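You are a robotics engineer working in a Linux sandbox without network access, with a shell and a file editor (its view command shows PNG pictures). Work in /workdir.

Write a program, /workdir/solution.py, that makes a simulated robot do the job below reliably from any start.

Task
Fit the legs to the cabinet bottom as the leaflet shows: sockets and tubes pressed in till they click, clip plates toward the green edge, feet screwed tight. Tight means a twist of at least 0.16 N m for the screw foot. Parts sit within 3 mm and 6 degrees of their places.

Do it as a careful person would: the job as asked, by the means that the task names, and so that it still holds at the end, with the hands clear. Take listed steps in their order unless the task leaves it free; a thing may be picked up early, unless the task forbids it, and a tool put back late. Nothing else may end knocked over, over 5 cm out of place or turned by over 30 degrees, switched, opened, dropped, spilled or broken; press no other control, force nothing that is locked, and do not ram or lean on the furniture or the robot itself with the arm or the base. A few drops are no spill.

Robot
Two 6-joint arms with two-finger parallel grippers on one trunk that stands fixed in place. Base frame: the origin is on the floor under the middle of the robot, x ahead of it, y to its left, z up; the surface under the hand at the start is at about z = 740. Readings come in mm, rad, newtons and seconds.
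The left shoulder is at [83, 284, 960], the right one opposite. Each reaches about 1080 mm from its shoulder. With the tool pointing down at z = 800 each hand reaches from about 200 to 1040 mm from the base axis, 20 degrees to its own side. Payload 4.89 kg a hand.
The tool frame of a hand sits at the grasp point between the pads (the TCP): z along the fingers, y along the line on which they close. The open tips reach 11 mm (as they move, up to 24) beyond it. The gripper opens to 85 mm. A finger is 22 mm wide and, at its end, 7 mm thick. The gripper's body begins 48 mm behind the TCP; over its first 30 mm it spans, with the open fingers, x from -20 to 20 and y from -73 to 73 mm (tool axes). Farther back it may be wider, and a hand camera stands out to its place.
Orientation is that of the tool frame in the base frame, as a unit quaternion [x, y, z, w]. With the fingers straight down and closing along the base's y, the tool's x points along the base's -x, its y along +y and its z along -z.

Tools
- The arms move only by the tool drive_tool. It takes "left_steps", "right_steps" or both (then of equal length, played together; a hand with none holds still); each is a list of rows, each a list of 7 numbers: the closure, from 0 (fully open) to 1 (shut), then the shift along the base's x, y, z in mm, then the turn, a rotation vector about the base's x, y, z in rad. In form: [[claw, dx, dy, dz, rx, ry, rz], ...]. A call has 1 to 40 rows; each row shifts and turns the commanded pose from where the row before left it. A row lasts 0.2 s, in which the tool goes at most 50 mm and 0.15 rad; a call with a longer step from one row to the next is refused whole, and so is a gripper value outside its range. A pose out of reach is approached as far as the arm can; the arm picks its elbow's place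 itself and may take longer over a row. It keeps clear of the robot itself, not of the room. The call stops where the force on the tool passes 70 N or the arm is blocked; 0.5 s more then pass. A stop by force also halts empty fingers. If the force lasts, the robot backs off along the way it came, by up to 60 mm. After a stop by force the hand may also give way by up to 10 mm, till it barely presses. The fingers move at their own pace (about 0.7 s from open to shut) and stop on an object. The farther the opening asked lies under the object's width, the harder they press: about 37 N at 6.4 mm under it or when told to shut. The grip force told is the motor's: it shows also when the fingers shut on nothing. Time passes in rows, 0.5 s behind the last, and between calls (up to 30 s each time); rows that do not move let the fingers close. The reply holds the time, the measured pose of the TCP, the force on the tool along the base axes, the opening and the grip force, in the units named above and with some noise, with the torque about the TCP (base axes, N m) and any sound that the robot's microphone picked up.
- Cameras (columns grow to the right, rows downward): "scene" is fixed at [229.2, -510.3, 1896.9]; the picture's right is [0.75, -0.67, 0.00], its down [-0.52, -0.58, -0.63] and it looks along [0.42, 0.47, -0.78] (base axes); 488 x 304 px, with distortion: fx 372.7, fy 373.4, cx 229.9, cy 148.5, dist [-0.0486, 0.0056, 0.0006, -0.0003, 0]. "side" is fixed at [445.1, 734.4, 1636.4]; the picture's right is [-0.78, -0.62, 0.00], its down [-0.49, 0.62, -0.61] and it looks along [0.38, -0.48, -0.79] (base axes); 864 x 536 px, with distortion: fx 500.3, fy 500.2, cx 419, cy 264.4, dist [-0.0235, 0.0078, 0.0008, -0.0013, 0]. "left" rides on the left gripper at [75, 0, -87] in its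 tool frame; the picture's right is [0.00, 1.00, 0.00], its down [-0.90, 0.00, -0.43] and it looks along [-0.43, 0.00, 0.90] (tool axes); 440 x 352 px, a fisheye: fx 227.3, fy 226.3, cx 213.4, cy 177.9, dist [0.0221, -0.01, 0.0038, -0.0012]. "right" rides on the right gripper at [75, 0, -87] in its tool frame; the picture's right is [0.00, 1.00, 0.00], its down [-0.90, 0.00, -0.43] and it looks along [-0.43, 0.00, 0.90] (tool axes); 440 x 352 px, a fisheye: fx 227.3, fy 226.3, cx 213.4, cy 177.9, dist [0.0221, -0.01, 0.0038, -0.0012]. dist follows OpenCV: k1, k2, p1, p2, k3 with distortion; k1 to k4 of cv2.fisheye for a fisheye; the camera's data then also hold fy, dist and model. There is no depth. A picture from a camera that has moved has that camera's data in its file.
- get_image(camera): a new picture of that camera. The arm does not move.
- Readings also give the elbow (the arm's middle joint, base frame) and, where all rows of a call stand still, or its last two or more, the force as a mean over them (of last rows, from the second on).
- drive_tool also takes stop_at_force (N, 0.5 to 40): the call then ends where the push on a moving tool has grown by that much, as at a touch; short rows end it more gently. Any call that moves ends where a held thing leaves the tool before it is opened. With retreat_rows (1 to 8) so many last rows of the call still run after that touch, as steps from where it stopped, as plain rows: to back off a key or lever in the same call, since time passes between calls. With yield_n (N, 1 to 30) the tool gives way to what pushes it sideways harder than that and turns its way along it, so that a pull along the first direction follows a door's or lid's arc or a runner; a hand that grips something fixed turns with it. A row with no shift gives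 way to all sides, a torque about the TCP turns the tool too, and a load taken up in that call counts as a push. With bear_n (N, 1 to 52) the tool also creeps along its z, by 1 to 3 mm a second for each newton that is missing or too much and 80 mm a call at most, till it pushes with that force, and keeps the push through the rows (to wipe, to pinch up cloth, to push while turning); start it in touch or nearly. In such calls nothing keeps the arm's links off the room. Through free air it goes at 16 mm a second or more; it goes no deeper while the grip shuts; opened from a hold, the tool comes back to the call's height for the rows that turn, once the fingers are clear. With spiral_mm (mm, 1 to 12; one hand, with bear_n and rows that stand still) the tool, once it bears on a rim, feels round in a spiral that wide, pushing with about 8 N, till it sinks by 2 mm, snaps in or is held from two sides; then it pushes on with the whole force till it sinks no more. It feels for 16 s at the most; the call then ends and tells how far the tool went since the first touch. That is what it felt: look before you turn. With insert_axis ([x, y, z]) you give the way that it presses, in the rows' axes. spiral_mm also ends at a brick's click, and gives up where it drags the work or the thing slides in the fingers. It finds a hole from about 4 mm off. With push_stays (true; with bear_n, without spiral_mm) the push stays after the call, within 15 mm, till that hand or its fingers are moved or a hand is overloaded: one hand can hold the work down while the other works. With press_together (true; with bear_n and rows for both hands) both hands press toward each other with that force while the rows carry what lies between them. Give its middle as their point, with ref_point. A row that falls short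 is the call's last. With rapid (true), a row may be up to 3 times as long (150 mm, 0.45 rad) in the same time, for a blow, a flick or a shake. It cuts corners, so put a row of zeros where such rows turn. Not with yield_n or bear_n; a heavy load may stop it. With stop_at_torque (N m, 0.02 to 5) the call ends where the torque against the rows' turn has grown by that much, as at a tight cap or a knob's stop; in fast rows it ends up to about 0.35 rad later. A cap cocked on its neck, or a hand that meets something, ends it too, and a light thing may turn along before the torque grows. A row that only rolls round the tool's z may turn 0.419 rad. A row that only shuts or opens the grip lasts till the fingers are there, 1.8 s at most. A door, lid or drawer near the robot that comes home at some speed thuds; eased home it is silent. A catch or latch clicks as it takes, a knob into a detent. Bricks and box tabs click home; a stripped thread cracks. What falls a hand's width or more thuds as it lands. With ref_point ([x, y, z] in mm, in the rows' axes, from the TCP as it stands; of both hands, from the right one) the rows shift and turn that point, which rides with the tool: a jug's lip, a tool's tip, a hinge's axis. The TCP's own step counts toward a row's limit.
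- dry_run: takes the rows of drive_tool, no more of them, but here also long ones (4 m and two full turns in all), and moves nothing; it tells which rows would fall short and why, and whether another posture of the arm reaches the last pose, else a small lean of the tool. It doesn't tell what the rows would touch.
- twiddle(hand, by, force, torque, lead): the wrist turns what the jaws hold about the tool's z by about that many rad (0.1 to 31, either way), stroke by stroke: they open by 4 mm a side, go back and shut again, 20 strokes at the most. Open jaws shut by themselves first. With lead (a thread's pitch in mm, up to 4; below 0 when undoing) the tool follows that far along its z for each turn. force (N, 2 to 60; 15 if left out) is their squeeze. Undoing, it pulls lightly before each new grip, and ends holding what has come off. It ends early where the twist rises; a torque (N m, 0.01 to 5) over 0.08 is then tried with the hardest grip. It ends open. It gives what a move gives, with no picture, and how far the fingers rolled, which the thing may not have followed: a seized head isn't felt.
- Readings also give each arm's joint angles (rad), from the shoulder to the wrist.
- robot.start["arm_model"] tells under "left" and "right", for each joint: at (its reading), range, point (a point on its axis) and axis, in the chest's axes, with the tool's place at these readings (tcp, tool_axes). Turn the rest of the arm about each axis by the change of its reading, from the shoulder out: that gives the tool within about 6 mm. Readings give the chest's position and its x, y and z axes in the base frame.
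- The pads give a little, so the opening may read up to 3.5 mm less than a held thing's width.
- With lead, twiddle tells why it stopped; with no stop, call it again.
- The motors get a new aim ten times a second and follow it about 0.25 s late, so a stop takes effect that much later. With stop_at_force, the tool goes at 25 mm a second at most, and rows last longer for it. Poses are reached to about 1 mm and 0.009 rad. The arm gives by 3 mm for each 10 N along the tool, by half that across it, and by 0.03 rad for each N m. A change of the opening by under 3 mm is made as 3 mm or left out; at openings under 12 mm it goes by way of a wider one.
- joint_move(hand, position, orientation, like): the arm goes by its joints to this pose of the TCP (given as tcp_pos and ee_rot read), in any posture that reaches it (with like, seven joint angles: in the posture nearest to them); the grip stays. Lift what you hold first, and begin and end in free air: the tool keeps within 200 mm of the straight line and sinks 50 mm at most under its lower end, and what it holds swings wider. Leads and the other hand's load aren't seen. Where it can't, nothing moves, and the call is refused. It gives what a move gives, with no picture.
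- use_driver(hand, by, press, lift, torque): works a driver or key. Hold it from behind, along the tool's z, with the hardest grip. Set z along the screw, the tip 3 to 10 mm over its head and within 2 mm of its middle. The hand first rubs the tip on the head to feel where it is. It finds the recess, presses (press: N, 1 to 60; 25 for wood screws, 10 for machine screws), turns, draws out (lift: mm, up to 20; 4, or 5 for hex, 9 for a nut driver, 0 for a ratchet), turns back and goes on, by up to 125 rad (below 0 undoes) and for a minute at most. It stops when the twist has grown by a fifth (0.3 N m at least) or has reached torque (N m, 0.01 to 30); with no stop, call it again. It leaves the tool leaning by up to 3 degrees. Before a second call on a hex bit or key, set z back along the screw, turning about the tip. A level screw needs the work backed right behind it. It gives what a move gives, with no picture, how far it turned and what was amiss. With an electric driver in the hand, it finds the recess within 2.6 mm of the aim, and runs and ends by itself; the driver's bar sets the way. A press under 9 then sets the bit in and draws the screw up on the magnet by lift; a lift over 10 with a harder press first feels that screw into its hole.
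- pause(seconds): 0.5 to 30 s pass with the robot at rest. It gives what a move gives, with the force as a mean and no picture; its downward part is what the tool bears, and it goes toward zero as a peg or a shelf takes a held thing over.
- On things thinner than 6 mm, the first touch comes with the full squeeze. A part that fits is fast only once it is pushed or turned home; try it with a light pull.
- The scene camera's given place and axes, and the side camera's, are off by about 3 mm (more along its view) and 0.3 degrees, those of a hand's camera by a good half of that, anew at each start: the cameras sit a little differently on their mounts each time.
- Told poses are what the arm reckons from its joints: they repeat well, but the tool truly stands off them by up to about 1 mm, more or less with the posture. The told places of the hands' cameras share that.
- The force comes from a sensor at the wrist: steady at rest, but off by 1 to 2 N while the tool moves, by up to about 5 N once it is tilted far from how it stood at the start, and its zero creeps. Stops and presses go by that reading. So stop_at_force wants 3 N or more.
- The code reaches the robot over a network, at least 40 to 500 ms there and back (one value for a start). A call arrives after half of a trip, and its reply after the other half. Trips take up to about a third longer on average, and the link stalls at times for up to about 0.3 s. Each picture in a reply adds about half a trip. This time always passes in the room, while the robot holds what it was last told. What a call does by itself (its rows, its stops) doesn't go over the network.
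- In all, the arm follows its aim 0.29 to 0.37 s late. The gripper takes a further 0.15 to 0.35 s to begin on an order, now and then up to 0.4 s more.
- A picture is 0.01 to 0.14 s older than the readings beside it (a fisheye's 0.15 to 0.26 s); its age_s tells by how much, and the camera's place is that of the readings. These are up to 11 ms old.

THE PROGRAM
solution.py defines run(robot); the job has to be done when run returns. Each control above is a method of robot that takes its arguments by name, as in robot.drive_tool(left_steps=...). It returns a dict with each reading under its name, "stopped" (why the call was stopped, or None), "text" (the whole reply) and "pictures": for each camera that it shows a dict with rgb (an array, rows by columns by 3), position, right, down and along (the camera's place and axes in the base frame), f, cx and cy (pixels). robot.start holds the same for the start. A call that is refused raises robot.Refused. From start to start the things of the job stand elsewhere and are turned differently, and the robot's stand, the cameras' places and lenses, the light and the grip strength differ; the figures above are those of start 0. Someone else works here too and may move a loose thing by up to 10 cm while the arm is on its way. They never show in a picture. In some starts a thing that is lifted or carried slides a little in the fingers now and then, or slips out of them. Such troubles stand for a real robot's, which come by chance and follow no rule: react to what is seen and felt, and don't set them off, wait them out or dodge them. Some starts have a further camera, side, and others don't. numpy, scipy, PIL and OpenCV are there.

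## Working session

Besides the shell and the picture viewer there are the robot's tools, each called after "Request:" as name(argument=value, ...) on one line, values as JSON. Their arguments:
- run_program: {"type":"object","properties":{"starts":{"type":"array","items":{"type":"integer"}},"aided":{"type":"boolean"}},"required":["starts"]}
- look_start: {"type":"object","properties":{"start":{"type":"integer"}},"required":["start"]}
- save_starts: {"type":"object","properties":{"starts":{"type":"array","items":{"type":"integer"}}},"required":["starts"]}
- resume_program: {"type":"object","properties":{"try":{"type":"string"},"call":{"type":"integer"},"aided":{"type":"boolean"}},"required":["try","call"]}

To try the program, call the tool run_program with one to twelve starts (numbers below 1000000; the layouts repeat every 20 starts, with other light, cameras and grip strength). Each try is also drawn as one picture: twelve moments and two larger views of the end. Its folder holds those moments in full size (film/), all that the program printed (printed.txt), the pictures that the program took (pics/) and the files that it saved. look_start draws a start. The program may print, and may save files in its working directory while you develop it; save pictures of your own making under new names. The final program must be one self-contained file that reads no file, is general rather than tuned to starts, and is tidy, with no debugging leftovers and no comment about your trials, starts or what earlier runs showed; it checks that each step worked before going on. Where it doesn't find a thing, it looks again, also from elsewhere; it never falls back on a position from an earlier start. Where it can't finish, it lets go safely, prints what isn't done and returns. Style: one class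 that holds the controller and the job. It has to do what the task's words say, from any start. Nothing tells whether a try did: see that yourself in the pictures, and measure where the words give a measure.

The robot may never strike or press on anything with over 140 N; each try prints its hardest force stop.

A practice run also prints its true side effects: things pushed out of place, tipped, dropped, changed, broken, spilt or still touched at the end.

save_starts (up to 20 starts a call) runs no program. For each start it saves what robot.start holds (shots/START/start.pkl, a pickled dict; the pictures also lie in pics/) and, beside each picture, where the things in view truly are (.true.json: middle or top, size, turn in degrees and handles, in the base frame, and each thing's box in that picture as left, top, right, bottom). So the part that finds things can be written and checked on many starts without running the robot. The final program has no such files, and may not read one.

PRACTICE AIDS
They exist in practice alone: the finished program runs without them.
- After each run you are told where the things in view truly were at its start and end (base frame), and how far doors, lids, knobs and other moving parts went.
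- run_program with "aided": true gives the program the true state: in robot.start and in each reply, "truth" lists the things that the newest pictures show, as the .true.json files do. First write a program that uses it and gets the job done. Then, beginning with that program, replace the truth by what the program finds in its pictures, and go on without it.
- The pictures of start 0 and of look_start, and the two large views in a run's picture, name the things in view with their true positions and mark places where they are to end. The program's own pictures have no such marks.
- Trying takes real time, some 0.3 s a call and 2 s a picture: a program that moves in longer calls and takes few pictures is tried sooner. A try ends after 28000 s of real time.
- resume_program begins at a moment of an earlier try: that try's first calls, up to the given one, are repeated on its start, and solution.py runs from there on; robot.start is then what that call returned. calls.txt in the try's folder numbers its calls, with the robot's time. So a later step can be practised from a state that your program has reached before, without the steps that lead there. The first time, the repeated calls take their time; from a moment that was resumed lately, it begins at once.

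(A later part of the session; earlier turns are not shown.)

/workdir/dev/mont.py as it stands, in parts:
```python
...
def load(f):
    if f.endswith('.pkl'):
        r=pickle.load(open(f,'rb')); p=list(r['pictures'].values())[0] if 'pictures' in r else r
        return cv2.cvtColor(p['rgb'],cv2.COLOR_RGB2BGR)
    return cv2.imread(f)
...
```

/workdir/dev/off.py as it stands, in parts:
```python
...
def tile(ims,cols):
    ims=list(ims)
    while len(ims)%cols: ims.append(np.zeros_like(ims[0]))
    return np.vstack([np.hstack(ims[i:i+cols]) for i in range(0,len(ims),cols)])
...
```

```bash
cd /workdir && cat src/60_move.py
```

```text
    # ------------------------------------------------------------------ moving

    def reading(self, hand):
        """The measured TCP and tool axes, in the frame that the hand's pictures are told in."""
        return (self.reply[hand + "_tcp_pos"] - self.arms[hand].bias,
                Rotation.from_quat(self.reply[hand + "_ee_rot"]).as_matrix())

    def take_aim(self, hand):
        """Takes the measured pose for the commanded one, which the next rows start from."""
        arm = self.arms[hand]
        arm.aim = tcp, tool = self.reading(hand)
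        wound = arm.winding @ np.take(self.reply[hand + "_joint angles"], [0, 6])
        yaw = wound + self.wrap(np.arctan2(-tool[0, 1], tool[1, 1]) - wound)
        arm.pose = np.r_[tcp, yaw, np.arctan2(-tool[2, 0], -tool[2, 2])]

    def drive(self, hand, poses, still=0, **options):
        """Plays poses as rows of whole tenths of a mm, then rows that stand still; returns whether that was stopped."""
        arm, rows = self.arms[hand], []
        for pose in poses:
            shift, tool = np.round(pose[:3] - arm.aim[0], 1), self.tool_axes(pose)
            rows.append([arm.claw, *shift, *Rotation.from_matrix(tool @ arm.aim[1].T).as_rotvec()])
            arm.aim = arm.aim[0] + shift, tool
        rows += [[arm.claw] + [0.0] * 6] * still
        for first in range(0, len(rows), 40):
            steps = np.array(rows[first:first + 40]).tolist()
            self.reply = self.robot.drive_tool(**{hand + "_steps": steps}, **options)
            arm.opening = self.reply[hand + "_width"]
            self.clicked |= "snap" in self.reply["text"] or "click" in self.reply["text"]
            if self.reply["stopped"] or "out of reach" in self.reply["text"]:
                self.take_aim(hand)
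                if arm.held is not None and not self.holds(hand):
                    raise RuntimeError(f"the {arm.held.kind} slipped out of the {hand} hand")
                if not self.reply["stopped"]:
                    raise RuntimeError(f"the {hand} hand fell short of a pose")
                return True
        if len(poses):
            arm.pose = np.array(poses[-1])
        return False

    def holds(self, hand):
        arm = self.arms[hand]
        return arm.held is not None and abs(arm.opening - arm.held_width) < 4 and self.reply[hand + "_gripper_force"] > 8

    def move(self, hand, *corners):
        """Goes through free air along straight lines, with a rest at each corner, and makes sure that it arrived."""
        arm = self.arms[hand]
        for _ in range(3):
            poses, start = [], arm.pose
            for corner in corners:
                if np.abs(corner - start).max() > 1e-6:
                    poses += [*self.line(start, corner, 44), corner, corner]
                start = corner
            if self.drive(hand, poses + [start]):
                raise RuntimeError(f"the {hand} hand was stopped on its way: {self.reply['stopped']}")
            tcp, tool = self.reading(hand)
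            turn = Rotation.from_matrix(tool @ arm.aim[1].T).as_rotvec()
            if np.linalg.norm(tcp - arm.aim[0]) < 1.6 and np.linalg.norm(turn) < 0.014:
                arm.aim = (arm.aim[0] + 0.3 * (tcp - arm.aim[0]), Rotation.from_rotvec(0.3 * turn).as_matrix() @ arm.aim[1])
                return
            self.take_aim(hand)
            corners = corners[-1:]

    def travel(self, hand, *goals):
        """Goes to the first of these poses that there is a clear way to."""
        for goal in goals:
            corners = self.route(hand, goal)
            if corners is not None:
                return self.move(hand, *corners)
        raise RuntimeError(f"the {hand} hand has no clear way")

    def force(self, hand):
        return np.array(self.reply[hand + "_contact_force"], float)

    def feel(self, hand, goal, step, touch=TOUCH, **options):
        """Goes straight toward a pose in steps of this length; returns whether a touch ended that."""
        arm = self.arms[hand]
        start, way = arm.pose, goal - arm.pose
        touched = self.drive(hand, self.line(start, goal, step, 0.03), 2, stop_at_force=touch, **options)
        if touched and "row's line" in self.reply["text"]:
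            arm.pose = start + way * np.clip((arm.pose - start)[:3] @ way[:3] / max(way[:3] @ way[:3], 1e-6), 0, 1)
            arm.aim = arm.pose[:3], self.tool_axes(arm.pose)
        return touched

    def lower(self, hand, drop, step, touch=TOUCH):
        """Goes down by this shift, giving way to what pushes sideways; returns whether it came to bear on something."""
        arm, idle = self.arms[hand], self.force(hand)
        goal, stalls = self.shifted(arm.pose, drop), 0
        while stalls < 2:
            height = arm.pose[2]
            if not self.feel(hand, goal, step, touch):
                return False
            push = (self.force(hand) - idle) * [1, 1, 0]
            if np.linalg.norm(push) < 1.2:
                break
            give = push / max(SIDE_STIFFNESS, np.linalg.norm(push))
            goal = self.shifted(goal, give)
            self.drive(hand, [self.shifted(arm.pose, give)], 2)
            stalls += height - arm.pose[2] < 0.8
        return True

    def bear_down(self, hand, force, **options):
        """Presses straight down with this force."""
        self.drive(hand, [], 10, bear_n=force, insert_axis=[0, 0, -1], **options)
        self.take_aim(hand)

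    def set_opening(self, hand, opening):
        self.arms[hand].claw = float(np.clip(1 - opening / FULL_OPENING, 0, 1))
        self.drive(hand, [], 3)

    def release(self, hand):
        """Opens the jaws a little and draws them back along the fingers."""
        arm = self.arms[hand]
        arm.held = None
        self.set_opening(hand, arm.opening + RELEASE)
        self.move(hand, self.shifted(arm.pose, back=LEAVE))

    def park(self, hand):
        """Takes a hand up and back from the table, to its own side."""
        arm = self.arms[hand]
        if not arm.parked:
            side = 1 if hand == "left" else -1
            self.travel(hand, np.array([self.panel.pos[0] - 290, self.panel.pos[1] + side * 325, self.table + 300, 0, 0]))
            arm.parked = True

    def use(self, hand):
        """Makes room for one hand to work."""
        self.park(HANDS[hand == "left"])
        self.arms[hand].parked = False

    def look(self, hand):
        """A new picture of a hand's camera. Its place also tells the steady error of the hand's readings."""
        arm = self.arms[hand]
        view = self.make_view(hand, self.robot.get_image(camera=hand)["pictures"][hand])
        arm.pictures += 1
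        change = (self.reading(hand)[0] - view.tcp) * max(1 / arm.pictures, 0.2)
        arm.bias, arm.aim = arm.bias + change, (arm.aim[0] - change, arm.aim[1])
        return view

    def look_from(self, hand, pose):
        """A picture from a pose, or from as near to it as there is a way."""
        arm, inward = self.arms[hand], (self.panel.pos - (120, 0, 0) - pose[:3]) * [1, 1, 0]
        self.travel(hand, *(self.shifted(pose, pull * inward + rise * UP)
                            for pull in (0, 0.1, 0.2, 0.35, 0.5) for rise in (0, 60)), arm.pose)
        view = self.look(hand)
        return view if arm.held is None else self.without(view, [self.in_room(arm.held, view.tcp, view.tool)])
```

```bash
cd /workdir && cat src/70_job.py
```

```text
    # ------------------------------------------------------------------ finding the work

    def first_look(self):
        """Finds the panel and the table from high in front of the robot."""
        views = []
        for x, y in ((700, 0), (620, 120), (780, 60), (560, -20)):
            for hand, side in zip(HANDS, (1, -1)):
                start, goal = self.arms[hand].pose, np.array([x, y + side * 180, self.table + 310, 0, 0])
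                self.set_opening(hand, FULL_OPENING)
                self.move(hand, np.r_[start[0], goal[1:]], goal)
                views.append(self.look(hand))
            if self.find_panel(views):
                self.map_room(views)
                return
        raise RuntimeError("the cabinet bottom isn't in sight")

    def survey(self, shift=(0, 0)):
        """Looks over the table from many sides and finds the panel and the loose parts anew."""
        first = not self.surveyed
        views = []
        for hand, side in zip(HANDS, (1, -1)):
            self.use(hand)
            yaw = np.arctan2(self.panel.rot[1, 0], self.panel.rot[0, 0])
            own = [self.look_from(hand, np.r_[self.panel.pos + self.panel.rot @ pose[:3], pose[3] + yaw, pose[4]])
                   for pose in (SURVEY_POSES + [*shift, 0, 0, 0]) * [1, side, 1, side, 1]]
            if first:
                self.calibrate(hand, own)
                own = [self.make_view(hand, view.picture) for view in own]
            views += own
        self.place_panel(views, first)
        if first:
            self.table = self.panel.pos[2] - PANEL_THICKNESS
            self.map_room(views)
        self.surveyed = True
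        stacks = [self.stack(leg) for leg in self.legs if leg.fitted]
        self.loose = [part for part in self.find_parts(views, self.panel.pos, (450, 650))
                      if all(self.distance(stack, self.middle(part)) > 8 for stack in stacks)]

    def place_panel(self, views, first):
        """Finds the panel by its green edge, then exactly by its free holes and by the legs that it has."""
        before = self.panel
        if not self.find_panel(views[::len(SURVEY_POSES)]) or (
                not first and np.abs(self.corners(before.shape[0]) @ (self.panel.rot - before.rot).T
                                     + self.panel.pos - before.pos).max() < 7):
            self.panel = before
        spots = [leg.spot for leg in self.legs if not leg.fitted]
        if spots and self.match_holes(views, spots, (8, 8, 4 if first else 0.01, 0.02), (14, 8, 4, 3)) > 12:
            return
        pairs = []
        for leg in self.legs:
            if leg.fitted:
                stack = self.stack(leg)
                before = stack.pos.copy()
                if self.fit(stack, self.near_views(stack, views), 6 * np.eye(6)[:2], (12, 8, 5, 3, 2)) > 0.35:
                    pairs.append((before, stack.pos))
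        if pairs:
            old, new = np.array(pairs).swapaxes(0, 1)
            lever = old - old.mean(0)
            turn = self.about_z(np.cross(lever, new - old)[:, 2].sum() / ((lever ** 2).sum() + 100))
            self.panel.pos, self.panel.rot = new.mean(0) + turn @ (self.panel.pos - old.mean(0)), turn @ self.panel.rot

    def stack(self, leg):
        """What is fitted on a leg as one thing, without the pegs that the panel hides."""
        boxes = np.vstack([SHAPES[kind] + np.r_[np.zeros(6), SEAT[kind], SEAT[kind]] for kind in leg.fitted])
        return self.make("leg", self.panel.pos + self.panel.rot @ [*leg.spot, 0], self.panel.rot, boxes[boxes[:, 7] > 0])

    def without(self, view, things):
        """A view in which these things, and what they hide, aren't seen."""
        seen = view.seen.copy()
        for thing in things:
            if np.all((self.corners(thing.shape[0], 4) @ thing.rot.T + thing.pos - view.origin) @ view.axes[:, 2] > 10):
                seen &= ~self.paint(view, thing, 3)
        return SimpleNamespace(**{**vars(view), "seen": seen})

    def others(self, *left_out):
        """The loose parts and the legs, but for these."""
        return ([part for part in self.loose if all(part is not thing for thing in left_out)]
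                + [self.stack(leg) for leg in self.legs if leg.fitted and all(leg is not thing for thing in left_out)])

    def check_loose(self, view):
        """Makes sure that the loose parts near a camera still stand where they were found."""
        for part in self.loose:
            if np.linalg.norm(self.middle(part) - view.origin) < 330 and (self.middle(part) - view.origin) @ view.axes[:, 2] > 60:
                mask = self.paint(view, part, 0)
                if (mask & view.seen).sum() > max(0.5 * mask.sum(), 60) and view.solid[mask & view.seen].mean() < LEAST_FILL[part.kind]:
                    raise RuntimeError(f"a {part.kind} isn't where it was")

    def find_in_hand(self, hand, view):
        """Measures how the held part lies between the pads; it may have slid or turned there."""
        arm = self.arms[hand]
        view, expected = self.without(view, self.others()), self.in_room(arm.held, view.tcp, view.tool)
        x, y, z = view.tool.T
        spin = expected.rot[:, 2] * (0.15 if expected.kind == "socket" else 0.005)
        middle = self.middle(expected)
        slides = np.array([np.r_[3 * x, 0, 0, 0], np.r_[3 * z, 0, 0, 0], np.r_[0.06 * np.cross(y, middle - view.tcp), 0.06 * y]])
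        play = [np.r_[0.3 * y, 0, 0, 0], np.r_[0, 0, 0, 0.003 * x], np.r_[0, 0, 0, spin]]
        best, best_share = expected, -1.0
        for start in (0 * slides[0], *(2.5 * slides), *(-2.5 * slides)):
            turn = Rotation.from_rotvec(start[3:]).as_matrix()
            part = self.make(expected.kind, middle + turn @ (expected.pos - middle) + start[:3], turn @ expected.rot)
            share = self.fit(part, [view], [*slides, *play], (10, 6, 4, 3, 2, 2))
            if share > best_share + 0.03:
                best, best_share = part, share
        self.note("in hand", hand, best_share, expected, best)
        if best_share < 0.3:
            raise RuntimeError(f"the {expected.kind} isn't seen between the pads")
        arm.held = self.in_hand(best, view.tcp, view.tool)
        return best

    def find_leg(self, hand, leg, views):
        """Measures a leg, or its holes, and corrects the panel's place by that; returns the way that the leg leans."""
        arm = self.arms[hand]
        self.panel.pos[2] = arm.level or self.panel.pos[2]
        if not leg.fitted:
            if self.match_holes(views, [leg.spot], (3, 3, 1, 0.003), (9, 4, 2.5)) < 2:
                raise RuntimeError(f"the {leg.name} holes aren't where they were")
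            arm.level = self.panel.pos[2]
            return UP
        stack = self.stack(leg)
        foot, lean = stack.pos.copy(), 0.008 * ("tube" in leg.fitted)
        freedom = [(2, 0, 0, 0, 0, 0), (0, 2, 0, 0, 0, 0), (0, 0, 0.3, 0, 0, 0)]
        freedom += [np.r_[np.cross(turn, self.middle(stack) - foot), turn] for turn in lean * np.eye(3)[:2]]
        share = self.fit(stack, [self.without(view, self.others(leg)) for view in views], freedom, (8, 5, 3, 2, 2))
        self.note("leg", leg, share, foot, stack)
        if share < 0.35:
            raise RuntimeError(f"the {leg.name} leg isn't where it was")
        self.panel.pos[:2] += (stack.pos - foot)[:2]
        return stack.rot[:, 2]

    # ------------------------------------------------------------------ the job

    def choose(self, kind, leg):
        """The best plan to bring a loose part to a leg. One that can't go there at once is first set on the panel."""
        target, rise = self.seated(kind, leg), ENTRY[kind] - SEAT[kind] + HOVER
        parts = [part for part in self.loose if part.kind == kind]
        if not parts:
            raise RuntimeError(f"no loose {kind} is in sight")
        hands = HANDS if leg.spot[1] > 0 else HANDS[::-1]
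        for hand in hands:
            plan = min((self.best_grasp(hand, part, GRIPS[kind], target, rise) for part in parts),
                       key=lambda plan: plan.cost + (np.linalg.norm(plan.part.pos - target.pos) / 200) ** 2)
            if plan.pose is not None:
                return plan
        for hand in hands:
            for place in self.free_places(kind, hand):
                plan = min((self.best_grasp(hand, part, grip, place, LIFT) for part in parts
                            for grip in (GRIPS[kind], *RING_GRIPS * (kind == "clip"))
                            if np.linalg.norm(part.pos - self.panel.pos) > 100), key=lambda plan: plan.cost, default=None)
                if plan is not None and plan.pose is not None:
                    self.pick(plan)
                    self.put_down(hand, place)
                    return self.choose(kind, leg)
        raise RuntimeError(f"no hand can take a {kind} as it lies")

    def free_places(self, kind, hand):
        """Places between the legs where a part can be set down and taken again."""
        side = 1 if hand == "left" else -1
        places = [self.make(kind, self.panel.pos + self.panel.rot @ [-30, side * y, 0], self.panel.rot @ self.about_z(-side * yaw))
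                  for y in (70, 0, -70) for yaw in (0.3, 0.0)]
        return [place for place in places if all(self.distance(part, place.pos + 10 * UP) > 50 for part in self.loose)]

    def pick(self, plan):
        """Takes a loose part and lifts it, after looking from above and from close by that it is still there."""
        hand, part, arm = plan.hand, plan.part, self.arms[plan.hand]
        self.use(hand)
        near = self.shifted(plan.pose, back=APPROACH)
        high = self.shifted(near, max(self.table + 180 - near[2], 0) * UP)
        corners = self.route(hand, high)
        self.move(hand, *(corners or [arm.pose]))
        self.set_opening(hand, plan.opening)
        self.check_loose(self.look(hand))
        self.travel(hand, near)
        view = self.look(hand)
        self.check_loose(view)
        before = self.make(part.kind, part.pos, part.rot)
        share = self.fit(part, [self.without(view, self.others(part))], self.on_top(part, 3, 0.1), (10, 6, 4, 3, 2, 2))
        self.note("pick", plan, share, before, part)
        if share < 0.35 or np.linalg.norm(part.pos - before.pos) > 6:
            raise RuntimeError(f"the {part.kind} isn't where it was")
        pose = min(self.grasps(part, plan.grip), key=lambda pose: np.abs(pose[3:] - plan.pose[3:]).sum())
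        self.move(hand, self.shifted(pose, back=APPROACH - 15))
        if self.feel(hand, pose, 4) and np.linalg.norm(arm.pose[:3] - pose[:3]) > 3:
            self.move(hand, self.shifted(pose, back=APPROACH))
            raise RuntimeError(f"the fingers met something on their way to the {part.kind}")
        self.set_opening(hand, 0)
        arm.held, arm.held_width = self.in_hand(part, *self.reading(hand)), plan.grip.width
        arm.held.pos[1] -= (arm.held.pos + arm.held.rot @ plan.grip.anchor)[1]
        if not self.holds(hand):
            arm.held = None
            self.set_opening(hand, plan.opening)
            self.move(hand, self.shifted(pose, back=APPROACH))
            raise RuntimeError(f"the jaws didn't close on the {part.kind}")
        self.loose = [thing for thing in self.loose if thing is not part]
        self.move(hand, self.shifted(pose, LIFT * UP))

    def hold_over(self, hand, target, rise):
        """The hand pose that has the held part at a target, from which it can be raised by that much."""
        arm = self.arms[hand]
        cost, pose = self.best_hold(hand, arm.held, arm.held_width, target, rise)
        if not np.isfinite(cost):
            raise RuntimeError(f"the {arm.held.kind} can't be brought to its place as it is held")
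        return pose

    def put_down(self, hand, place):
        """Stands the held part on a free place and lets go of it."""
        arm = self.arms[hand]
        self.travel(hand, self.shifted(self.hold_over(hand, place, LIFT), LIFT * UP))
        self.find_in_hand(hand, self.look(hand))
        pose = self.hold_over(hand, place, LIFT)
        self.move(hand, self.shifted(pose, 8 * UP))
        self.feel(hand, self.shifted(pose, -8 * UP), 1.5)
        part = self.in_room(arm.held, *self.reading(hand))
        self.loose.append(self.make(part.kind, [*part.pos[:2], place.pos[2]], place.rot))
        self.release(hand)

    def line_up(self, hand, leg):
        """Shows the held part beside its leg and measures both; returns the hand poses at its entry and at rest."""
        arm, kind = self.arms[hand], self.arms[hand].held.kind
        rise = ENTRY[kind] - SEAT[kind] + HOVER
        over = self.shifted(self.hold_over(hand, self.seated(kind, leg), rise), rise * UP)
        across = self.tool_axes(over)[:, 1]
        across *= np.sign(across @ (self.panel.pos - over[:3]))
        back = (arm.base - over[:3]) * [1, 1, 0] / np.linalg.norm((arm.base - over[:3])[:2])
        self.travel(hand, *(self.shifted(over, side * across + pull * back) for pull in (0, 30, 60) for side in (75, -75)))
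        view = self.look(hand)
        axis = self.find_leg(hand, leg, [self.without(view, [self.find_in_hand(hand, view)])])
        poses = []
        for height in (ENTRY[kind], REST[kind]):
            target = self.seated(kind, leg, height)
            target.pos[:2] += axis[:2] * height
            poses.append(min(self.holds_at(arm.held, target), key=lambda pose: abs(pose[3] - over[3])))
        self.travel(hand, self.shifted(poses[0], HOVER * UP))
        return poses

    def set_in(self, hand, leg):
        """Lowers the held socket, tube or foot into its leg, feeling for the way in, and presses it home if it clicks."""
        arm, kind = self.arms[hand], self.arms[hand].held.kind
        entry, rest = self.line_up(hand, leg)
        self.move(hand, self.shifted(entry, 5 * UP))
        way = (rest - entry)[:3] / (entry[2] - rest[2])
        self.clicked = False
        on_rim = self.lower(hand, 10 * way, 1.2)
        if on_rim:
            self.bear_down(hand, 10)
        if arm.pose[2] > entry[2] - 3.5 and not self.clicked:
            self.bear_down(hand, PRESS if kind == "socket" else 10, spiral_mm=4)
        if arm.pose[2] > entry[2] - 2.5 and not self.clicked:
            self.move(hand, self.shifted(entry, HOVER * UP))
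            raise RuntimeError(f"the {kind} didn't go into its place")
        if arm.pose[2] > rest[2] + 8 and not self.clicked:
            self.lower(hand, (arm.pose[2] - rest[2] - 5) * way, 3)
        if arm.pose[2] > rest[2] + 1.5 and not self.clicked:
            self.lower(hand, min(arm.pose[2] - rest[2] + 8, 16) * way, 1.2)
        if not self.clicked:
            self.bear_down(hand, 10 if kind == "foot" else PRESS)
        self.note("set", hand, leg, on_rim, self.clicked, entry, rest)
        if arm.pose[2] > rest[2] + 4 and not self.clicked:
            self.move(hand, self.shifted(entry, HOVER * UP))
            raise RuntimeError(f"the {kind} stuck on its way down")

    def slide_on(self, hand, leg):
        """Hooks the held clip over its tube plate side first, levels it and slides it down onto the socket."""
        arm = self.arms[hand]
        entry, rest = self.line_up(hand, leg)
        clip = self.in_room(arm.held, entry[:3], self.tool_axes(entry))
        ahead, across = clip.rot[:, 0], self.tool_axes(entry)[:, 1]
        heel, tip = clip.pos - CLIP_BORE * ahead, CLIP_TIP * np.sign(np.cross(across, UP) @ ahead)
        tipped = np.r_[heel + Rotation.from_rotvec(-tip * across).apply(entry[:3] - heel), entry[3], entry[4] + tip]
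        self.move(hand, self.shifted(tipped, 8 * UP - 3 * ahead))
        idle = self.force(hand)
        if self.feel(hand, self.shifted(tipped, -3 * UP - 3 * ahead), 1, 3) and arm.pose[2] > tipped[2] - 1:
            self.move(hand, self.shifted(entry, HOVER * UP))
            raise RuntimeError("the clip met the end of its tube")
        self.feel(hand, self.shifted(arm.pose, 6.5 * ahead), 0.5, 3)
        give = (self.force(hand) - idle) * [1, 1, 0] / SIDE_STIFFNESS - 0.5 * ahead
        shift = self.reading(hand)[0] - tipped[:3] + give
        self.note("hook", shift, give)
        self.feel(hand, self.shifted(entry, shift - 3 * UP), 1, 6)
        way = (rest - entry)[:3] / (entry[2] - rest[2])
        self.lower(hand, (arm.pose[2] - rest[2] - 4) * way, 3, 6)
        self.note("set", hand, leg, False, False, entry, rest)
        if arm.pose[2] > entry[2] - 15:
            self.move(hand, self.shifted(entry, HOVER * UP))
            raise RuntimeError("the clip didn't go over its tube")
        self.lower(hand, 8 * way, 1)

    def find_on_leg(self, hand, kind, leg):
        """Takes a picture and finds a part on a leg in it, at whatever height; None if it isn't there."""
        view = self.without(self.look(hand), self.others(leg))
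        best, best_share = None, LEAST_SHARE_FITTED[kind]
        for height in np.arange(SEAT[kind], (ENTRY if kind == "clip" else REST)[kind] + 1, 10 if kind == "clip" else 4):
            part = self.seated(kind, leg, height)
            part.shape = part.shape[part.shape[:, 7] + SEAT[kind] > 0]
            share = self.fit(part, [view], np.diag([1, 1, 2, 0, 0, 0.1])[[0, 1, 2, 5]], (8, 5, 3, 2, 2))
            if share > best_share:
                best, best_share = part, share + 0.03
        self.note("check", leg, kind, best_share, best)
        return best

    def mount(self, kind, leg):
        """Brings a loose part onto a leg and lets go of it."""
        hand = next((hand for hand in HANDS if self.holds(hand)), None)
        if hand is None:
            plan = self.choose(kind, leg)
            self.pick(plan)
            hand = plan.hand
        self.use(hand)
        (self.slide_on if kind == "clip" else self.set_in)(hand, leg)
        leg.fitted.append(kind)
        if self.clicked and kind in ("socket", "tube"):
            leg.done.append(kind)
        self.release(hand)
        part = self.find_on_leg(hand, kind, leg)
        if kind == "clip" and part is not None and self.sits_right(part, leg):
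            leg.done.append(kind)

    def sits_right(self, part, leg):
        place = self.seated(part.kind, leg)
        return abs(part.pos[2] - place.pos[2]) < 3 and part.rot[:, 0] @ place.rot[:, 0] > np.cos(3 * DEG)

    def fit_part(self, kind, leg):
        """One step of the leaflet, taken up from wherever it was left."""
        if kind not in leg.fitted:
            self.mount(kind, leg)
        if kind not in leg.done:
            {"socket": self.press_home, "tube": self.press_home, "clip": self.set_right, "foot": self.screw}[kind](leg)
            leg.done.append(kind)

    def reach_leg(self, leg):
        """Brings a free hand to where it sees a leg well, and measures the leg; returns that hand."""
        hand = "left" if leg.spot[1] > 0 else "right"
        top = self.stack(leg).pos + (self.stack(leg).shape[:, 7].max() + 60) * UP
        self.use(hand)
        self.travel(hand, *(np.r_[top - [back, 0, 0], 0, 15 * DEG] for back in (30, 60, 90)))
        self.set_opening(hand, FULL_OPENING)
        return hand

    def press_home(self, leg):
        """Presses on the rim of a socket or tube with the fingertips, for one that didn't click in the grip."""
        kind, hand = leg.fitted[-1], self.reach_leg(leg)
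        part = self.find_on_leg(hand, kind, leg)
        if part is None:
            leg.fitted.pop()
            raise RuntimeError(f"the {kind} isn't on its leg")
        opening = GRIPS[kind].width - 12
        rim = self.seated(kind, leg, REST[kind] + part.shape[:, 7].max()).pos
        poses = [self.shifted(np.r_[rim, 0, pitch * DEG], back=self.tip_reach(opening)) for pitch in (0, 5, 10, 15)]
        self.set_opening(hand, opening)
        self.travel(hand, *(self.shifted(pose, 12 * UP) for pose in poses
                            if self.posture(hand, pose[None])[0][0] > LEAST_SLACK))
        above, self.clicked = self.arms[hand].pose, False
        touched = self.feel(hand, self.shifted(above, -22 * UP), 1.5)
        if touched:
            self.bear_down(hand, HARDEST_PRESS)
        self.note("press", touched, self.clicked, self.arms[hand].pose - above)
        self.move(hand, self.shifted(above, 10 * UP))
        if not touched:
            raise RuntimeError(f"the fingertips missed the {kind}")

    def set_right(self, leg):
        """Takes a clip on its tube again by the plate, turns it to the green edge and pushes it down."""
        hand = self.reach_leg(leg)
        clip = self.find_on_leg(hand, "clip", leg)
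        if clip is None:
            leg.fitted.pop()
            raise RuntimeError("the clip isn't on its tube")
        if self.sits_right(clip, leg):
            return
        raise RuntimeError("the clip doesn't sit right")

    def stroke(self, leg):
        """The hand, and its poses at falling yaw, for the longest clear turn of a foot that stands on its tube."""
        best = (-np.inf, None, None)
        grasps = self.grasps(self.seated("foot", leg, REST["foot"]), GRIPS["foot"])
        for hand in (HANDS if leg.spot[1] > 0 else HANDS[::-1]):
            for pitch in np.array([0, 5, 10, 15, 20]) * DEG:
                poses = grasps[np.isclose(grasps[:, 4], pitch)][::-1]
                samples = [self.shifted(poses, rise * UP) for rise in (SEAT["foot"] - REST["foot"], 35)]
                gap, slack = self.clearance(hand, samples, GRIPS["foot"].width + RELEASE)
                clear = (gap.reshape(2, -1).min(0) > 4) & (slack.reshape(2, -1).min(0) > 10)
                for run in np.split(np.arange(len(poses)), np.flatnonzero(np.diff(clear)) + 1):
                    run = run[max(len(run) - 25, 0) // 2:][:25]
                    score = len(run) - pitch / DEG
                    if clear[run[0]] and len(run) > 3 and score > best[0]:
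                        best = (score, hand, poses[run])
            if best[1] is not None:
                return best[1:]
        raise RuntimeError(f"no hand can turn the {leg.name} foot")

    def twist(self, hand):
        return self.reply[hand + "_ft_torque"][2]

    @staticmethod
    def along(arc, start, end, step):
        """Poses on an arc from one yaw (left out) to another."""
        yaws = np.linspace(start, end, int(np.ceil(abs(end - start) / step + 1e-6)) + 1)[1:]
        return np.column_stack([np.interp(-yaws, -arc[:, 3], column) for column in arc.T])

    def turn_foot(self, hand, arc):
        """One stroke: grips the foot and turns it along an arc; returns whether it is tight."""
        arm, idle = self.arms[hand], self.twist(hand)
        self.set_opening(hand, 0)
        if abs(arm.opening - GRIPS["foot"].width) > 4:
            raise RuntimeError("the jaws didn't close on the foot")
        seating = self.drive(hand, self.along(arc, arc[0, 3], arc[-1, 3], 0.108), 1, stop_at_torque=0.1)
        while (seating or self.twist(hand) - idle > 0.1) and self.twist(hand) - idle < TIGHT and arm.pose[3] > arc[-1, 3]:
            step = np.clip((TIGHT - self.twist(hand) + idle) / 0.04, 1, 4) * DEG
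            self.drive(hand, self.along(arc, arm.pose[3], max(arm.pose[3] - step, arc[-1, 3]), step), 3)
        return self.twist(hand) - idle >= TIGHT, self.twist(hand) - idle

    def screw(self, leg):
        """Turns a foot down its thread stroke by stroke, till the twist that it bears shows that it is tight."""
        hand, poses = self.stroke(leg)
        arm, opening = self.arms[hand], GRIPS["foot"].width + RELEASE
        self.use(hand)
        self.travel(hand, self.shifted(poses[len(poses) // 2], 50 * UP))
        self.set_opening(hand, opening)
        foot = self.find_on_leg(hand, "foot", leg)
        if foot is None:
            leg.fitted.pop()
            raise RuntimeError("the foot isn't on its tube")
        thread, lead = REST["foot"] - SEAT["foot"], THREAD_PITCH / (2 * np.pi)
        sunk = np.clip(self.seated("foot", leg, REST["foot"]).pos[2] - foot.pos[2], 0, thread)
        self.travel(hand, self.shifted(poses[0], 35 * UP))
        if self.feel(hand, self.shifted(poses[0], -sunk * UP), 4):
            raise RuntimeError("the fingers met the foot")
        for _ in range(int(MOST_TURNS * 2 * np.pi / (poses[0, 3] - poses[-1, 3])) + 1):
            arc = self.shifted(poses, -np.minimum(sunk + (poses[0, 3] - poses[:, 3]) * lead, thread + 1)[:, None] * UP)
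            tight, twist = self.turn_foot(hand, arc)
            sunk = min(sunk + (poses[0, 3] - arm.pose[3]) * lead, thread)
            self.note("stroke", hand, sunk, np.degrees(arm.pose[3]), twist, self.force(hand))
            if tight:
                self.release(hand)
                self.find_on_leg(hand, "foot", leg)
                return
            self.set_opening(hand, opening)
            if self.drive(hand, self.along(self.shifted(poses, -sunk * UP), arm.pose[3], poses[0, 3], 0.14), 2):
                raise RuntimeError(f"the {hand} hand was stopped as it turned back")
        raise RuntimeError("the foot doesn't get tight")

    # ------------------------------------------------------------------ seeing it through

    def clear_hands(self):
        """Frees each hand that holds no part from whatever it is at."""
        for hand, arm in self.arms.items():
            self.drive(hand, [], 2)
            self.take_aim(hand)
            if not self.holds(hand):
                arm.held = None
                if self.reply[hand + "_gripper_force"] > 8:
                    self.set_opening(hand, arm.opening + RELEASE)
                if self.panel is not None and self.clearance(hand, arm.pose, arm.opening)[0][0] < TRAVEL_GAP:
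                    self.move(hand, self.shifted(arm.pose, back=LEAVE))

    def set_aside(self):
        """Puts down what a hand still holds."""
        for hand, arm in self.arms.items():
            if self.holds(hand):
                self.use(hand)
                places = self.free_places(arm.held.kind, hand)
                self.put_down(hand, min(places, key=lambda place: self.best_hold(hand, arm.held, arm.held_width, place, LIFT)[0]))

    def recover(self, attempt):
        """After a setback: looks at everything again, from elsewhere; a part that fails twice is taken anew."""
        self.clear_hands()
        if self.surveyed:
            self.survey(SURVEY_SHIFTS[attempt % len(SURVEY_SHIFTS)])
            if attempt % 2:
                self.set_aside()

    def attempt(self, step, *arguments):
        """Runs a step; returns whether it went through."""
        try:
            step(*arguments)
            return True
        except (RuntimeError, self.robot.Refused) as setback:
            print(f"Setback: {setback}")
            self.note("setback", setback)
            return False

    def persist(self, step, *arguments):
        """Tries a step several times; returns whether it went through in the end."""
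        for attempt in range(TRIES):
            if self.attempt(step, *arguments):
                return True
            self.attempt(self.recover, attempt)
        return False

    def note(self, *facts):
        pass

    def run(self):
        steps = [(kind, leg) for kind in SEAT for leg in self.legs if kind != "clip" or leg.spot[0] < 0]
        if self.persist(self.first_look) and self.persist(self.survey):
            given_up = []
            for kind, leg in steps:
                if leg.name not in given_up and not self.persist(self.fit_part, kind, leg):
                    given_up.append(leg.name)
                    self.attempt(self.set_aside)
            self.attempt(self.clear_hands)
            for hand in HANDS:
                self.attempt(self.park, hand)
        undone = [f"{leg.name} {kind}" for kind, leg in steps if kind not in leg.done]
        print("Not done: " + ", ".join(undone) if undone else "All legs are fitted.")
```

```bash
cd /workdir && cat dev/debug_tail.py && cat dev/off.py && cat dev/drops.py && ls dev runs | head -120
```

```text
import pickle, time, traceback
OPT = eval(open('/workdir/dev/opt.txt').read())
class Spy:
    def __init__(s, r): s.r = r; s.start = r.start; s.Refused = r.Refused; s.truth = []; s.n = 0; s.log = open('calls.log', 'w')
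    def get_image(s, **k):
        s.n += 1; r = s.r.get_image(**k); s.truth = r.get('truth', []); return r
    def drive_tool(s, **k):
        s.n += 1; r = s.r.drive_tool(**k); h = 'left' if 'left_steps' in k else 'right'
        e = (Rotation.from_quat(r[h + '_ee_rot']) * Rotation.from_quat([0, 1, 0, 0]).inv()).as_euler('ZYX', degrees=True)
        extra = [l for l in r['text'].split('\n') if not l.startswith(('stops so far', 'time_s', 'left_', 'right_', 'chest ', 'left joints', 'right joints'))]
        print(s.n, r['time_s'], h[0], len(k[h + '_steps']), {a: b for a, b in k.items() if 'steps' not in a and 'axis' not in a} or '', r[h + '_tcp_pos'], e.round(1).tolist(), 'F', r[h + '_contact_force'], 'T', r[h + '_ft_torque'][2], 'w', r[h + '_width'], r[h + '_gripper_force'], [x[:75] for x in extra] or '', file=s.log, flush=True)
        if OPT.get('watch'):
            T = s.r.get_image(camera='scene').get('truth', []); s.n += 1
            print('   W', [(q['name'].split()[-1][:4], *[int(c) for c in q['centre']], int(q['yaw'])) for q in T if any(w in q['name'] for w in OPT['watch']) and q['centre'][2] > OPT.get('above', 0)], file=s.log, flush=True)
        if s.n > OPT.get('calls', 1e9): raise SystemExit
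        return r
class Debug(LegFitter):
    def say(s, *a): print(s.robot.n, *a, file=s.robot.log, flush=True)
    def true(s, t):
        c = [q for q in s.robot.truth if t.kind in q['name']]
        if not c: return 'no truth'
        m = s.middle(t) + (t.rot @ [-6.7, 0, 0] if t.kind == 'clip' else 0)
        q = min(c, key=lambda q: np.linalg.norm(m - q['centre']))
        yaw = np.degrees(np.arctan2(t.rot[1, 0], t.rot[0, 0])) - 90 - q['yaw']
        return 'err %s yaw %.1f tilt %.1f/%s' % ((m - q['centre']).round(1), s.wrap(yaw, {'socket': 90, 'clip': 360}.get(t.kind, 1e-3)), np.degrees(np.arccos(min(1, t.rot[2, 2]))), q['tilt'])
    def look(s, hand):
        v = super().look(hand); a = s.arms[hand]
        pickle.dump(dict(picture=v.picture, truth=s.robot.truth, hand=hand, arms=s.arms, panel=s.panel, loose=s.loose, legs=s.legs, table=s.table, walls=s.walls, stands=s.stands, span=s.table_span), open('look%04d.pkl' % s.robot.n, 'wb'))
        return v
    def survey(s, *a):
        super().survey(*a); s.say('SURVEY', s.panel.pos.round(1), s.table_span.round().ravel(), [(p.kind[0], *p.pos[:2].round().astype(int).tolist(), round(p.share, 2)) for p in s.loose])
    def note(s, what, *f):
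        rv = lambda a, b: np.degrees(Rotation.from_matrix(b.rot @ a.rot.T).as_rotvec()).round(1)
        if what == 'pick': s.say('PICK', f[3].kind, f[0].hand, 'w', f[0].grip.width, np.degrees(f[0].pose[3:]).round(), 'share %.2f' % f[1], 'moved', (f[3].pos - f[2].pos).round(1), s.true(f[3]))
        elif what == 'in hand': s.say('HAND', f[2].kind, 'share %.2f' % f[1], *(('moved', (f[3].pos - f[2].pos).round(1), rv(f[2], f[3]), s.true(f[3]), '| prior', s.true(f[2])) if f[3] else ()))
        elif what == 'leg': s.say('LEG', f[0].name, 'share %.2f' % f[1], 'moved', (f[3].pos - f[2]).round(1), 'at', f[3].pos.round(1), 'lean', (f[3].rot[:2, 2] * 130).round(1))
        elif what == 'set': s.say('SET', s.arms[f[0]].held.kind, f[1].name, 'rim', f[2], 'click', f[3], 'off', (s.arms[f[0]].pose - f[5])[:3].round(1))
        elif what == 'check': s.say('CHECK', f[1], 'share %.2f' % f[2], *(((f[3].pos - s.seated(f[1], f[0]).pos).round(1), 'yaw %.1f' % np.degrees(np.arctan2(f[3].rot[1, 0], f[3].rot[0, 0]))) if f[3] else ('NONE',)))
        elif what == 'setback': s.say('SETBACK', f[0]); print('  at call', s.robot.n)
        else: s.say(what.upper(), *[np.round(x, 2) if isinstance(x, (float, np.ndarray)) else x for x in f])
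import os
def resumed(robot, d):
    if robot.start['time_s'] < 1: return
    st = pickle.load(open(open('/workdir/dev/resume.txt').read().strip(), 'rb'))
    for k in ('panel', 'loose', 'legs', 'table', 'walls', 'stands'): setattr(d, k, st[k])
    for g in d.legs: g.done = getattr(g, 'done', list(g.fitted))
    d.table_span, d.surveyed = st['span'], True
    for h in HANDS:
        for k, v in vars(st['arms'][h]).items(): setattr(d.arms[h], k, v)
        d.take_aim(h)
    for t in d.loose + [a.held for a in d.arms.values() if a.held is not None]: t.shape = np.array(SHAPES[t.kind], float)
    d.first_look = lambda: None; real = d.survey
    def skip(*a): d.survey = real
    d.survey = skip
def run(robot):
    t = time.time(); spy = Spy(robot)
    if robot.start['time_s'] > 1: spy.start = pickle.load(open('/workdir/shots/0/start.pkl', 'rb'))
    d = Debug(spy); d.reply = robot.start; resumed(robot, d); 
    try: d.run()
    except SystemExit: pass
    print('calls', d.robot.n, 'sim', d.reply['time_s'], 'real %.0f' % (time.time() - t))
import sys,pickle,glob,json,time
import numpy as np, cv2
from types import SimpleNamespace
from scipy.spatial.transform import Rotation
def build(extra=''):
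    src=''.join(open(f).read() for f in sorted(glob.glob('/workdir/src/*.py')))
    ns={}; exec(compile(src,'sol','exec'),ns); open('/tmp/sol.py','w').write(src); return ns
def pic(f):
    r=pickle.load(open(f,'rb')); return list(r['pictures'].values())[0]
def draw(J,v,things,sc=2,col=(0,255,0)):
    im=cv2.resize(v.picture['rgb'][...,::-1].copy(),None,fx=sc,fy=sc,interpolation=cv2.INTER_CUBIC)
    im=(255*(im/255.)**.75).astype(np.uint8)
    for t in things:
        _,px,_=J.outline(v,t)
        for u in px:
            if np.all(np.abs(u)<2000): cv2.circle(im,tuple(((u+.5)*sc-.5).round().astype(int).tolist()),0 if sc<2 else 1,col,-1)
    return im
def tile(ims,cols):
    ims=list(ims)
    while len(ims)%cols: ims.append(np.zeros_like(ims[0]))
    return np.vstack([np.hstack(ims[i:i+cols]) for i in range(0,len(ims),cols)])
def blank(ns):
    L=ns['LegFitter']; J=L.__new__(L)
    J.arms={h:SimpleNamespace(mount=SimpleNamespace(pos=np.array([75,0,-87.]),rot=J.camera_axes(ns['CAMERA_MOUNT'])),opening=85.1,wood=np.array([200,170,130.])) for h in ('left','right')}
    return J
SV=(1,2,3,6,8,9,12,13,15,16,19)
def truth(s):
    al={}
    for c in ('scene','side','left','right'):
        for t in json.load(open(f'/workdir/shots/{s}/pics/000_{c}.true.json'))['things']: al[t['name'],tuple(t['centre'])]=t
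    return list(al.values())
def tmid(J,t):
    return J.middle(t)+(t.rot@[-6,0,0] if t.kind=='clip' else 0)
def surveyed(ns,s):
    J=blank(ns); J.table=740.; V=[]
    for h in ('left','right'):
        P=[pic(f'/workdir/runs/009_start{s}/{h}{i}.pkl') for i in range(5)]
        J.calibrate(h,[J.make_view(h,p) for p in P]); V+=[J.make_view(h,p) for p in P]
    ok=J.find_panel([V[0],V[5]]); J.p0=J.panel.pos.copy()
    J.nh=J.match_holes(V,np.array(list(ns['LEG_SPOTS'].values())),np.array([8,8,4,.02]),(14,8,4,3)); J.table=J.panel.pos[2]-18
    J.map_room(V)
    return J,V

def blank(ns,s=0):
    L=ns['LegFitter']
    if not hasattr(L,'take_aim'): L.take_aim=lambda s,h:None
    return L(SimpleNamespace(start=pickle.load(open(f'/workdir/shots/{s}/start.pkl','rb'))))
def world(ns,s):
    J=blank(ns,s); J.panel=J.make('panel',[794,175,758],np.eye(3)); J.table_span=np.array([[570,-421],[1269,775.]])
    J.walls=[J.make("wall",[920,y,740],np.eye(3),[(0,0,0,500,200,0,-300,1000)]) for y in (-421-ns['WALL_ROOM']-200,775+ns['WALL_ROOM']+200)]
    import os
    if s in SV:
        if not os.path.exists(f'/tmp/st{s}.pkl'): pickle.dump(surveyed(ns,s)[0].stands,open(f'/tmp/st{s}.pkl','wb'))
        J.stands=pickle.load(open(f'/tmp/st{s}.pkl','rb'))
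    for t in truth(s):
        for k in ns['SEAT']:
            if k in t['name']:
                R=J.about_z(np.radians(t['yaw']+90)); J.loose.append(J.make(k,np.r_[t['centre'][:2],740]+(R@[6,0,0] if k=='clip' else 0),R))
    return J
def state(ns,f):
    d=pickle.load(open(f,'rb')); J=blank(ns)
    J.arms,J.panel,J.loose,J.legs,J.table,J.walls,J.stands,J.table_span=[d[k] for k in('arms','panel','loose','legs','table','walls','stands','span')]
    for t in J.loose+[a.held for a in J.arms.values() if a.held is not None]: t.shape=np.array(ns['SHAPES'][t.kind],float)
    J.truth=d['truth']; return J,d['hand'],J.make_view(d['hand'],d['picture'])
def crop(J,v,things,size=110,out=660,gamma=.55,mark=True):
    px=np.vstack([J.outline(v,t)[1] for t in things]); c=(px.min(0)+px.max(0))/2; size=max(size,np.ptp(px,axis=0).max()+20); sc=out/size
    M=np.array([[sc,0,out/2-sc*c[0]],[0,sc,out/2-sc*c[1]]])
    im=cv2.warpAffine(v.picture['rgb'][...,::-1].copy(),M,(out,out),flags=cv2.INTER_CUBIC); im=(255*(im/255.)**gamma).astype(np.uint8)
    if mark:
        for u in px: cv2.circle(im,tuple((M@np.r_[u,1]).round().astype(int).tolist()),1,(0,0,255),-1)
    return im

class Dropper(Debug):
    def run(s):
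        rng = np.random.default_rng(int(s.reply['left_tcp_pos'][0] * 10))
        s.first_look(); s.survey(); home = list(s.loose)
        for kind, i in (('foot', 0), ('foot', 2), ('foot', 1), ('socket', 3), ('socket', 1), ('socket', 2), ('clip', 1), ('clip', 3), ('tube', 0), ('tube', 3)):
            leg = s.legs[i]
            try:
                target = s.seated(kind, leg); hand = 'left' if i < 2 else 'right'
                plans = [s.best_grasp(hand, p, g, s.free_places(kind, hand)[0], LIFT) for p in s.loose if p.kind == kind for g in (GRIPS[kind], *RING_GRIPS * (kind == 'clip'))]
                plan = min(plans, key=lambda p: p.cost)
                if plan.pose is None: continue
                s.pick(plan); arm = s.arms[hand]
                low = s.in_room(arm.held, *s.reading(hand)).pos
                goal = s.shifted(arm.pose, s.panel.pos + [rng.uniform(-90, 60), rng.uniform(-200, 200), {'socket': rng.uniform(30, 130), 'tube': 50}.get(kind, 150)] - low)
                goal[3] *= 0.3
                s.travel(hand, s.shifted(goal, [0, 90 * (1 if i < 2 else -1), 0]))
                poses = s.line(arm.pose, goal, rng.uniform(10, 30)); arm.held = None; arm.claw = 0
                s.drive(hand, poses); s.move(hand, s.shifted(arm.pose, 120 * UP))
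            except RuntimeError as e:
                print(e)
                for h in HANDS: s.arms[h].held = None; s.set_opening(h, 85)
        s.say('FINAL'); s.survey(); s.survey(SURVEY_SHIFTS[1])
        T = s.robot.r.get_image(camera='scene')['truth']
        s.say('TRUTH', [(q['name'].split()[-1], q['centre'], q['yaw'], q['tilt']) for q in T if q['tilt'] > 3 or q['centre'][2] > 765 and 'tube' not in q['name']])
Debug = Dropper
dev:
base.py
clipshape.py
debug_tail.py
drops.py
geo.py
grid.py
mont.py
off.py
opt.txt
probe.py
replay.py
resume.txt
shapes.py
track.py

runs:
002_start0
003_start0
004_start0
005_start0
006_start0
007_start0
008_start0
009_start1
009_start12
009_start13
009_start15
009_start16
009_start19
009_start2
009_start3
009_start6
009_start8
009_start9
010_start0
010_start8
011_start0
011_start8
012_start0
013_start0
014_start0
015_start21
015_start22
015_start23
015_start24
015_start25
015_start26
015_start27
015_start28
015_start29
015_start30
015_start31
015_start32
016_start22
017_start22
018_start22
019_start22
020_start41
020_start42
020_start43
020_start44
020_start47
020_start48
021_start0
```

View /workdir/start0/pics/000_side.png

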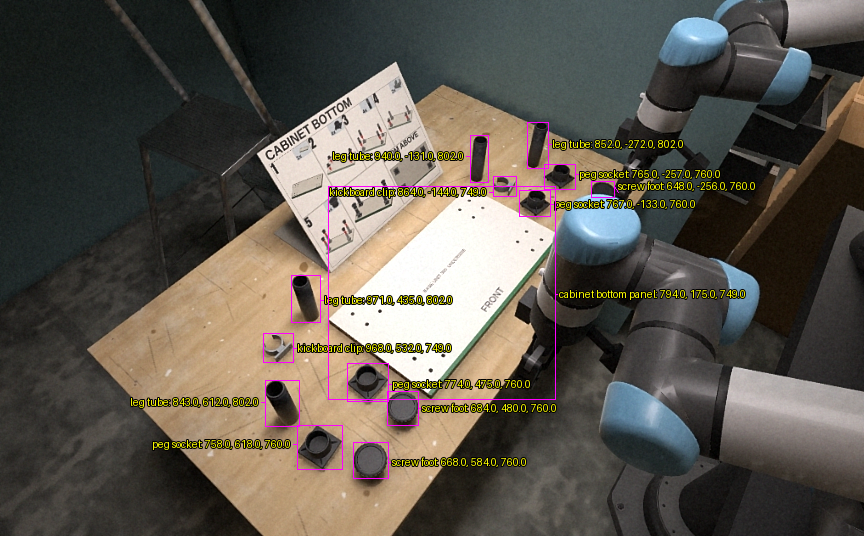

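```bash
cd /workdir && cat > /tmp/e1.py <<'EOF'
import sys; sys.path.insert(0,'/workdir/dev')
from off import *
ims=[]
for s,idx in ((26,(1,7,8,9)),(25,(0,1,2,7)),(23,(0,1,3,8))):
    F=sorted(glob.glob(f'/workdir/runs/015_start{s}/look*.pkl'))
    for i in idx:
        d=pickle.load(open(F[i],'rb')); ims.append(d['picture']['rgb'][...,::-1])
cv2.imwrite('/tmp/a.png',tile(ims,4))
EOF
python3 /tmp/e1.py
```

```text
Traceback (most recent call last):
  File "/tmp/e1.py", line 7, in <module>
    d=pickle.load(open(F[i],'rb')); ims.append(d['picture']['rgb'][...,::-1])
                       ~^^^
IndexError: list index out of range
```

View /tmp/a.png

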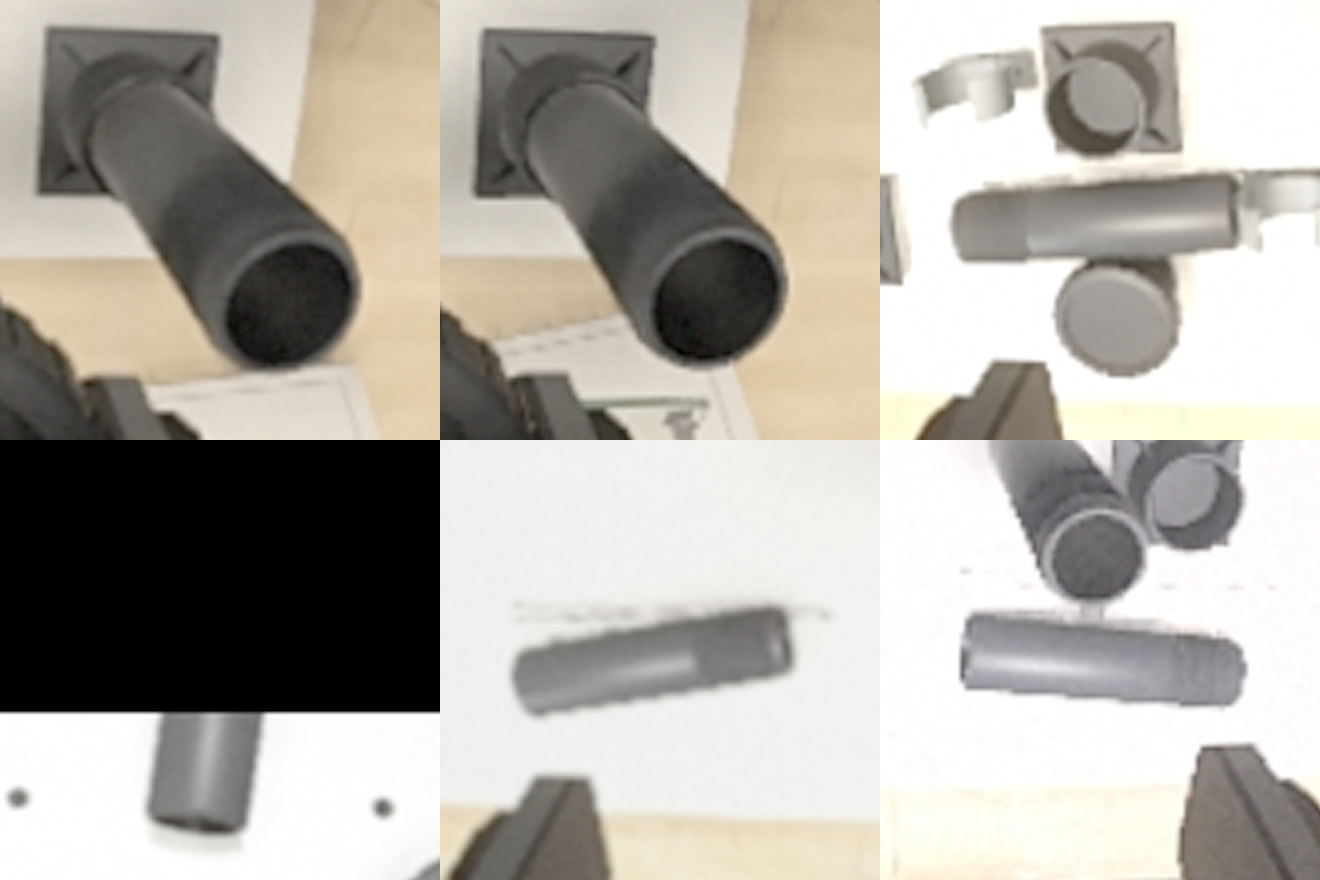

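```bash
cd /workdir && for s in 21 22 23 24 25 26 27 28 29 30 31 32; do echo -n "$s:$(ls runs/015_start$s/look*.pkl | wc -l) "; done; cat > /tmp/e1.py <<'EOF'
import sys; sys.path.insert(0,'/workdir/dev')
from off import *
ims=[]
for s,idx in ((26,(1,7,8,9)),(25,(0,1,2,7)),(23,(0,1,3,8))):
    F=sorted(glob.glob(f'/workdir/runs/015_start{s}/look*.pkl'))
    for i in idx:
        d=pickle.load(open(F[min(i,len(F)-1)],'rb')); ims.append(d['picture']['rgb'][...,::-1])
cv2.imwrite('/tmp/a.png',tile(ims,4))
EOF
python3 /tmp/e1.py
```

```text
21:137 22:92 23:110 24:153 25:2 26:211 27:307 28:91 29:178 30:124 31:102 32:102 
```

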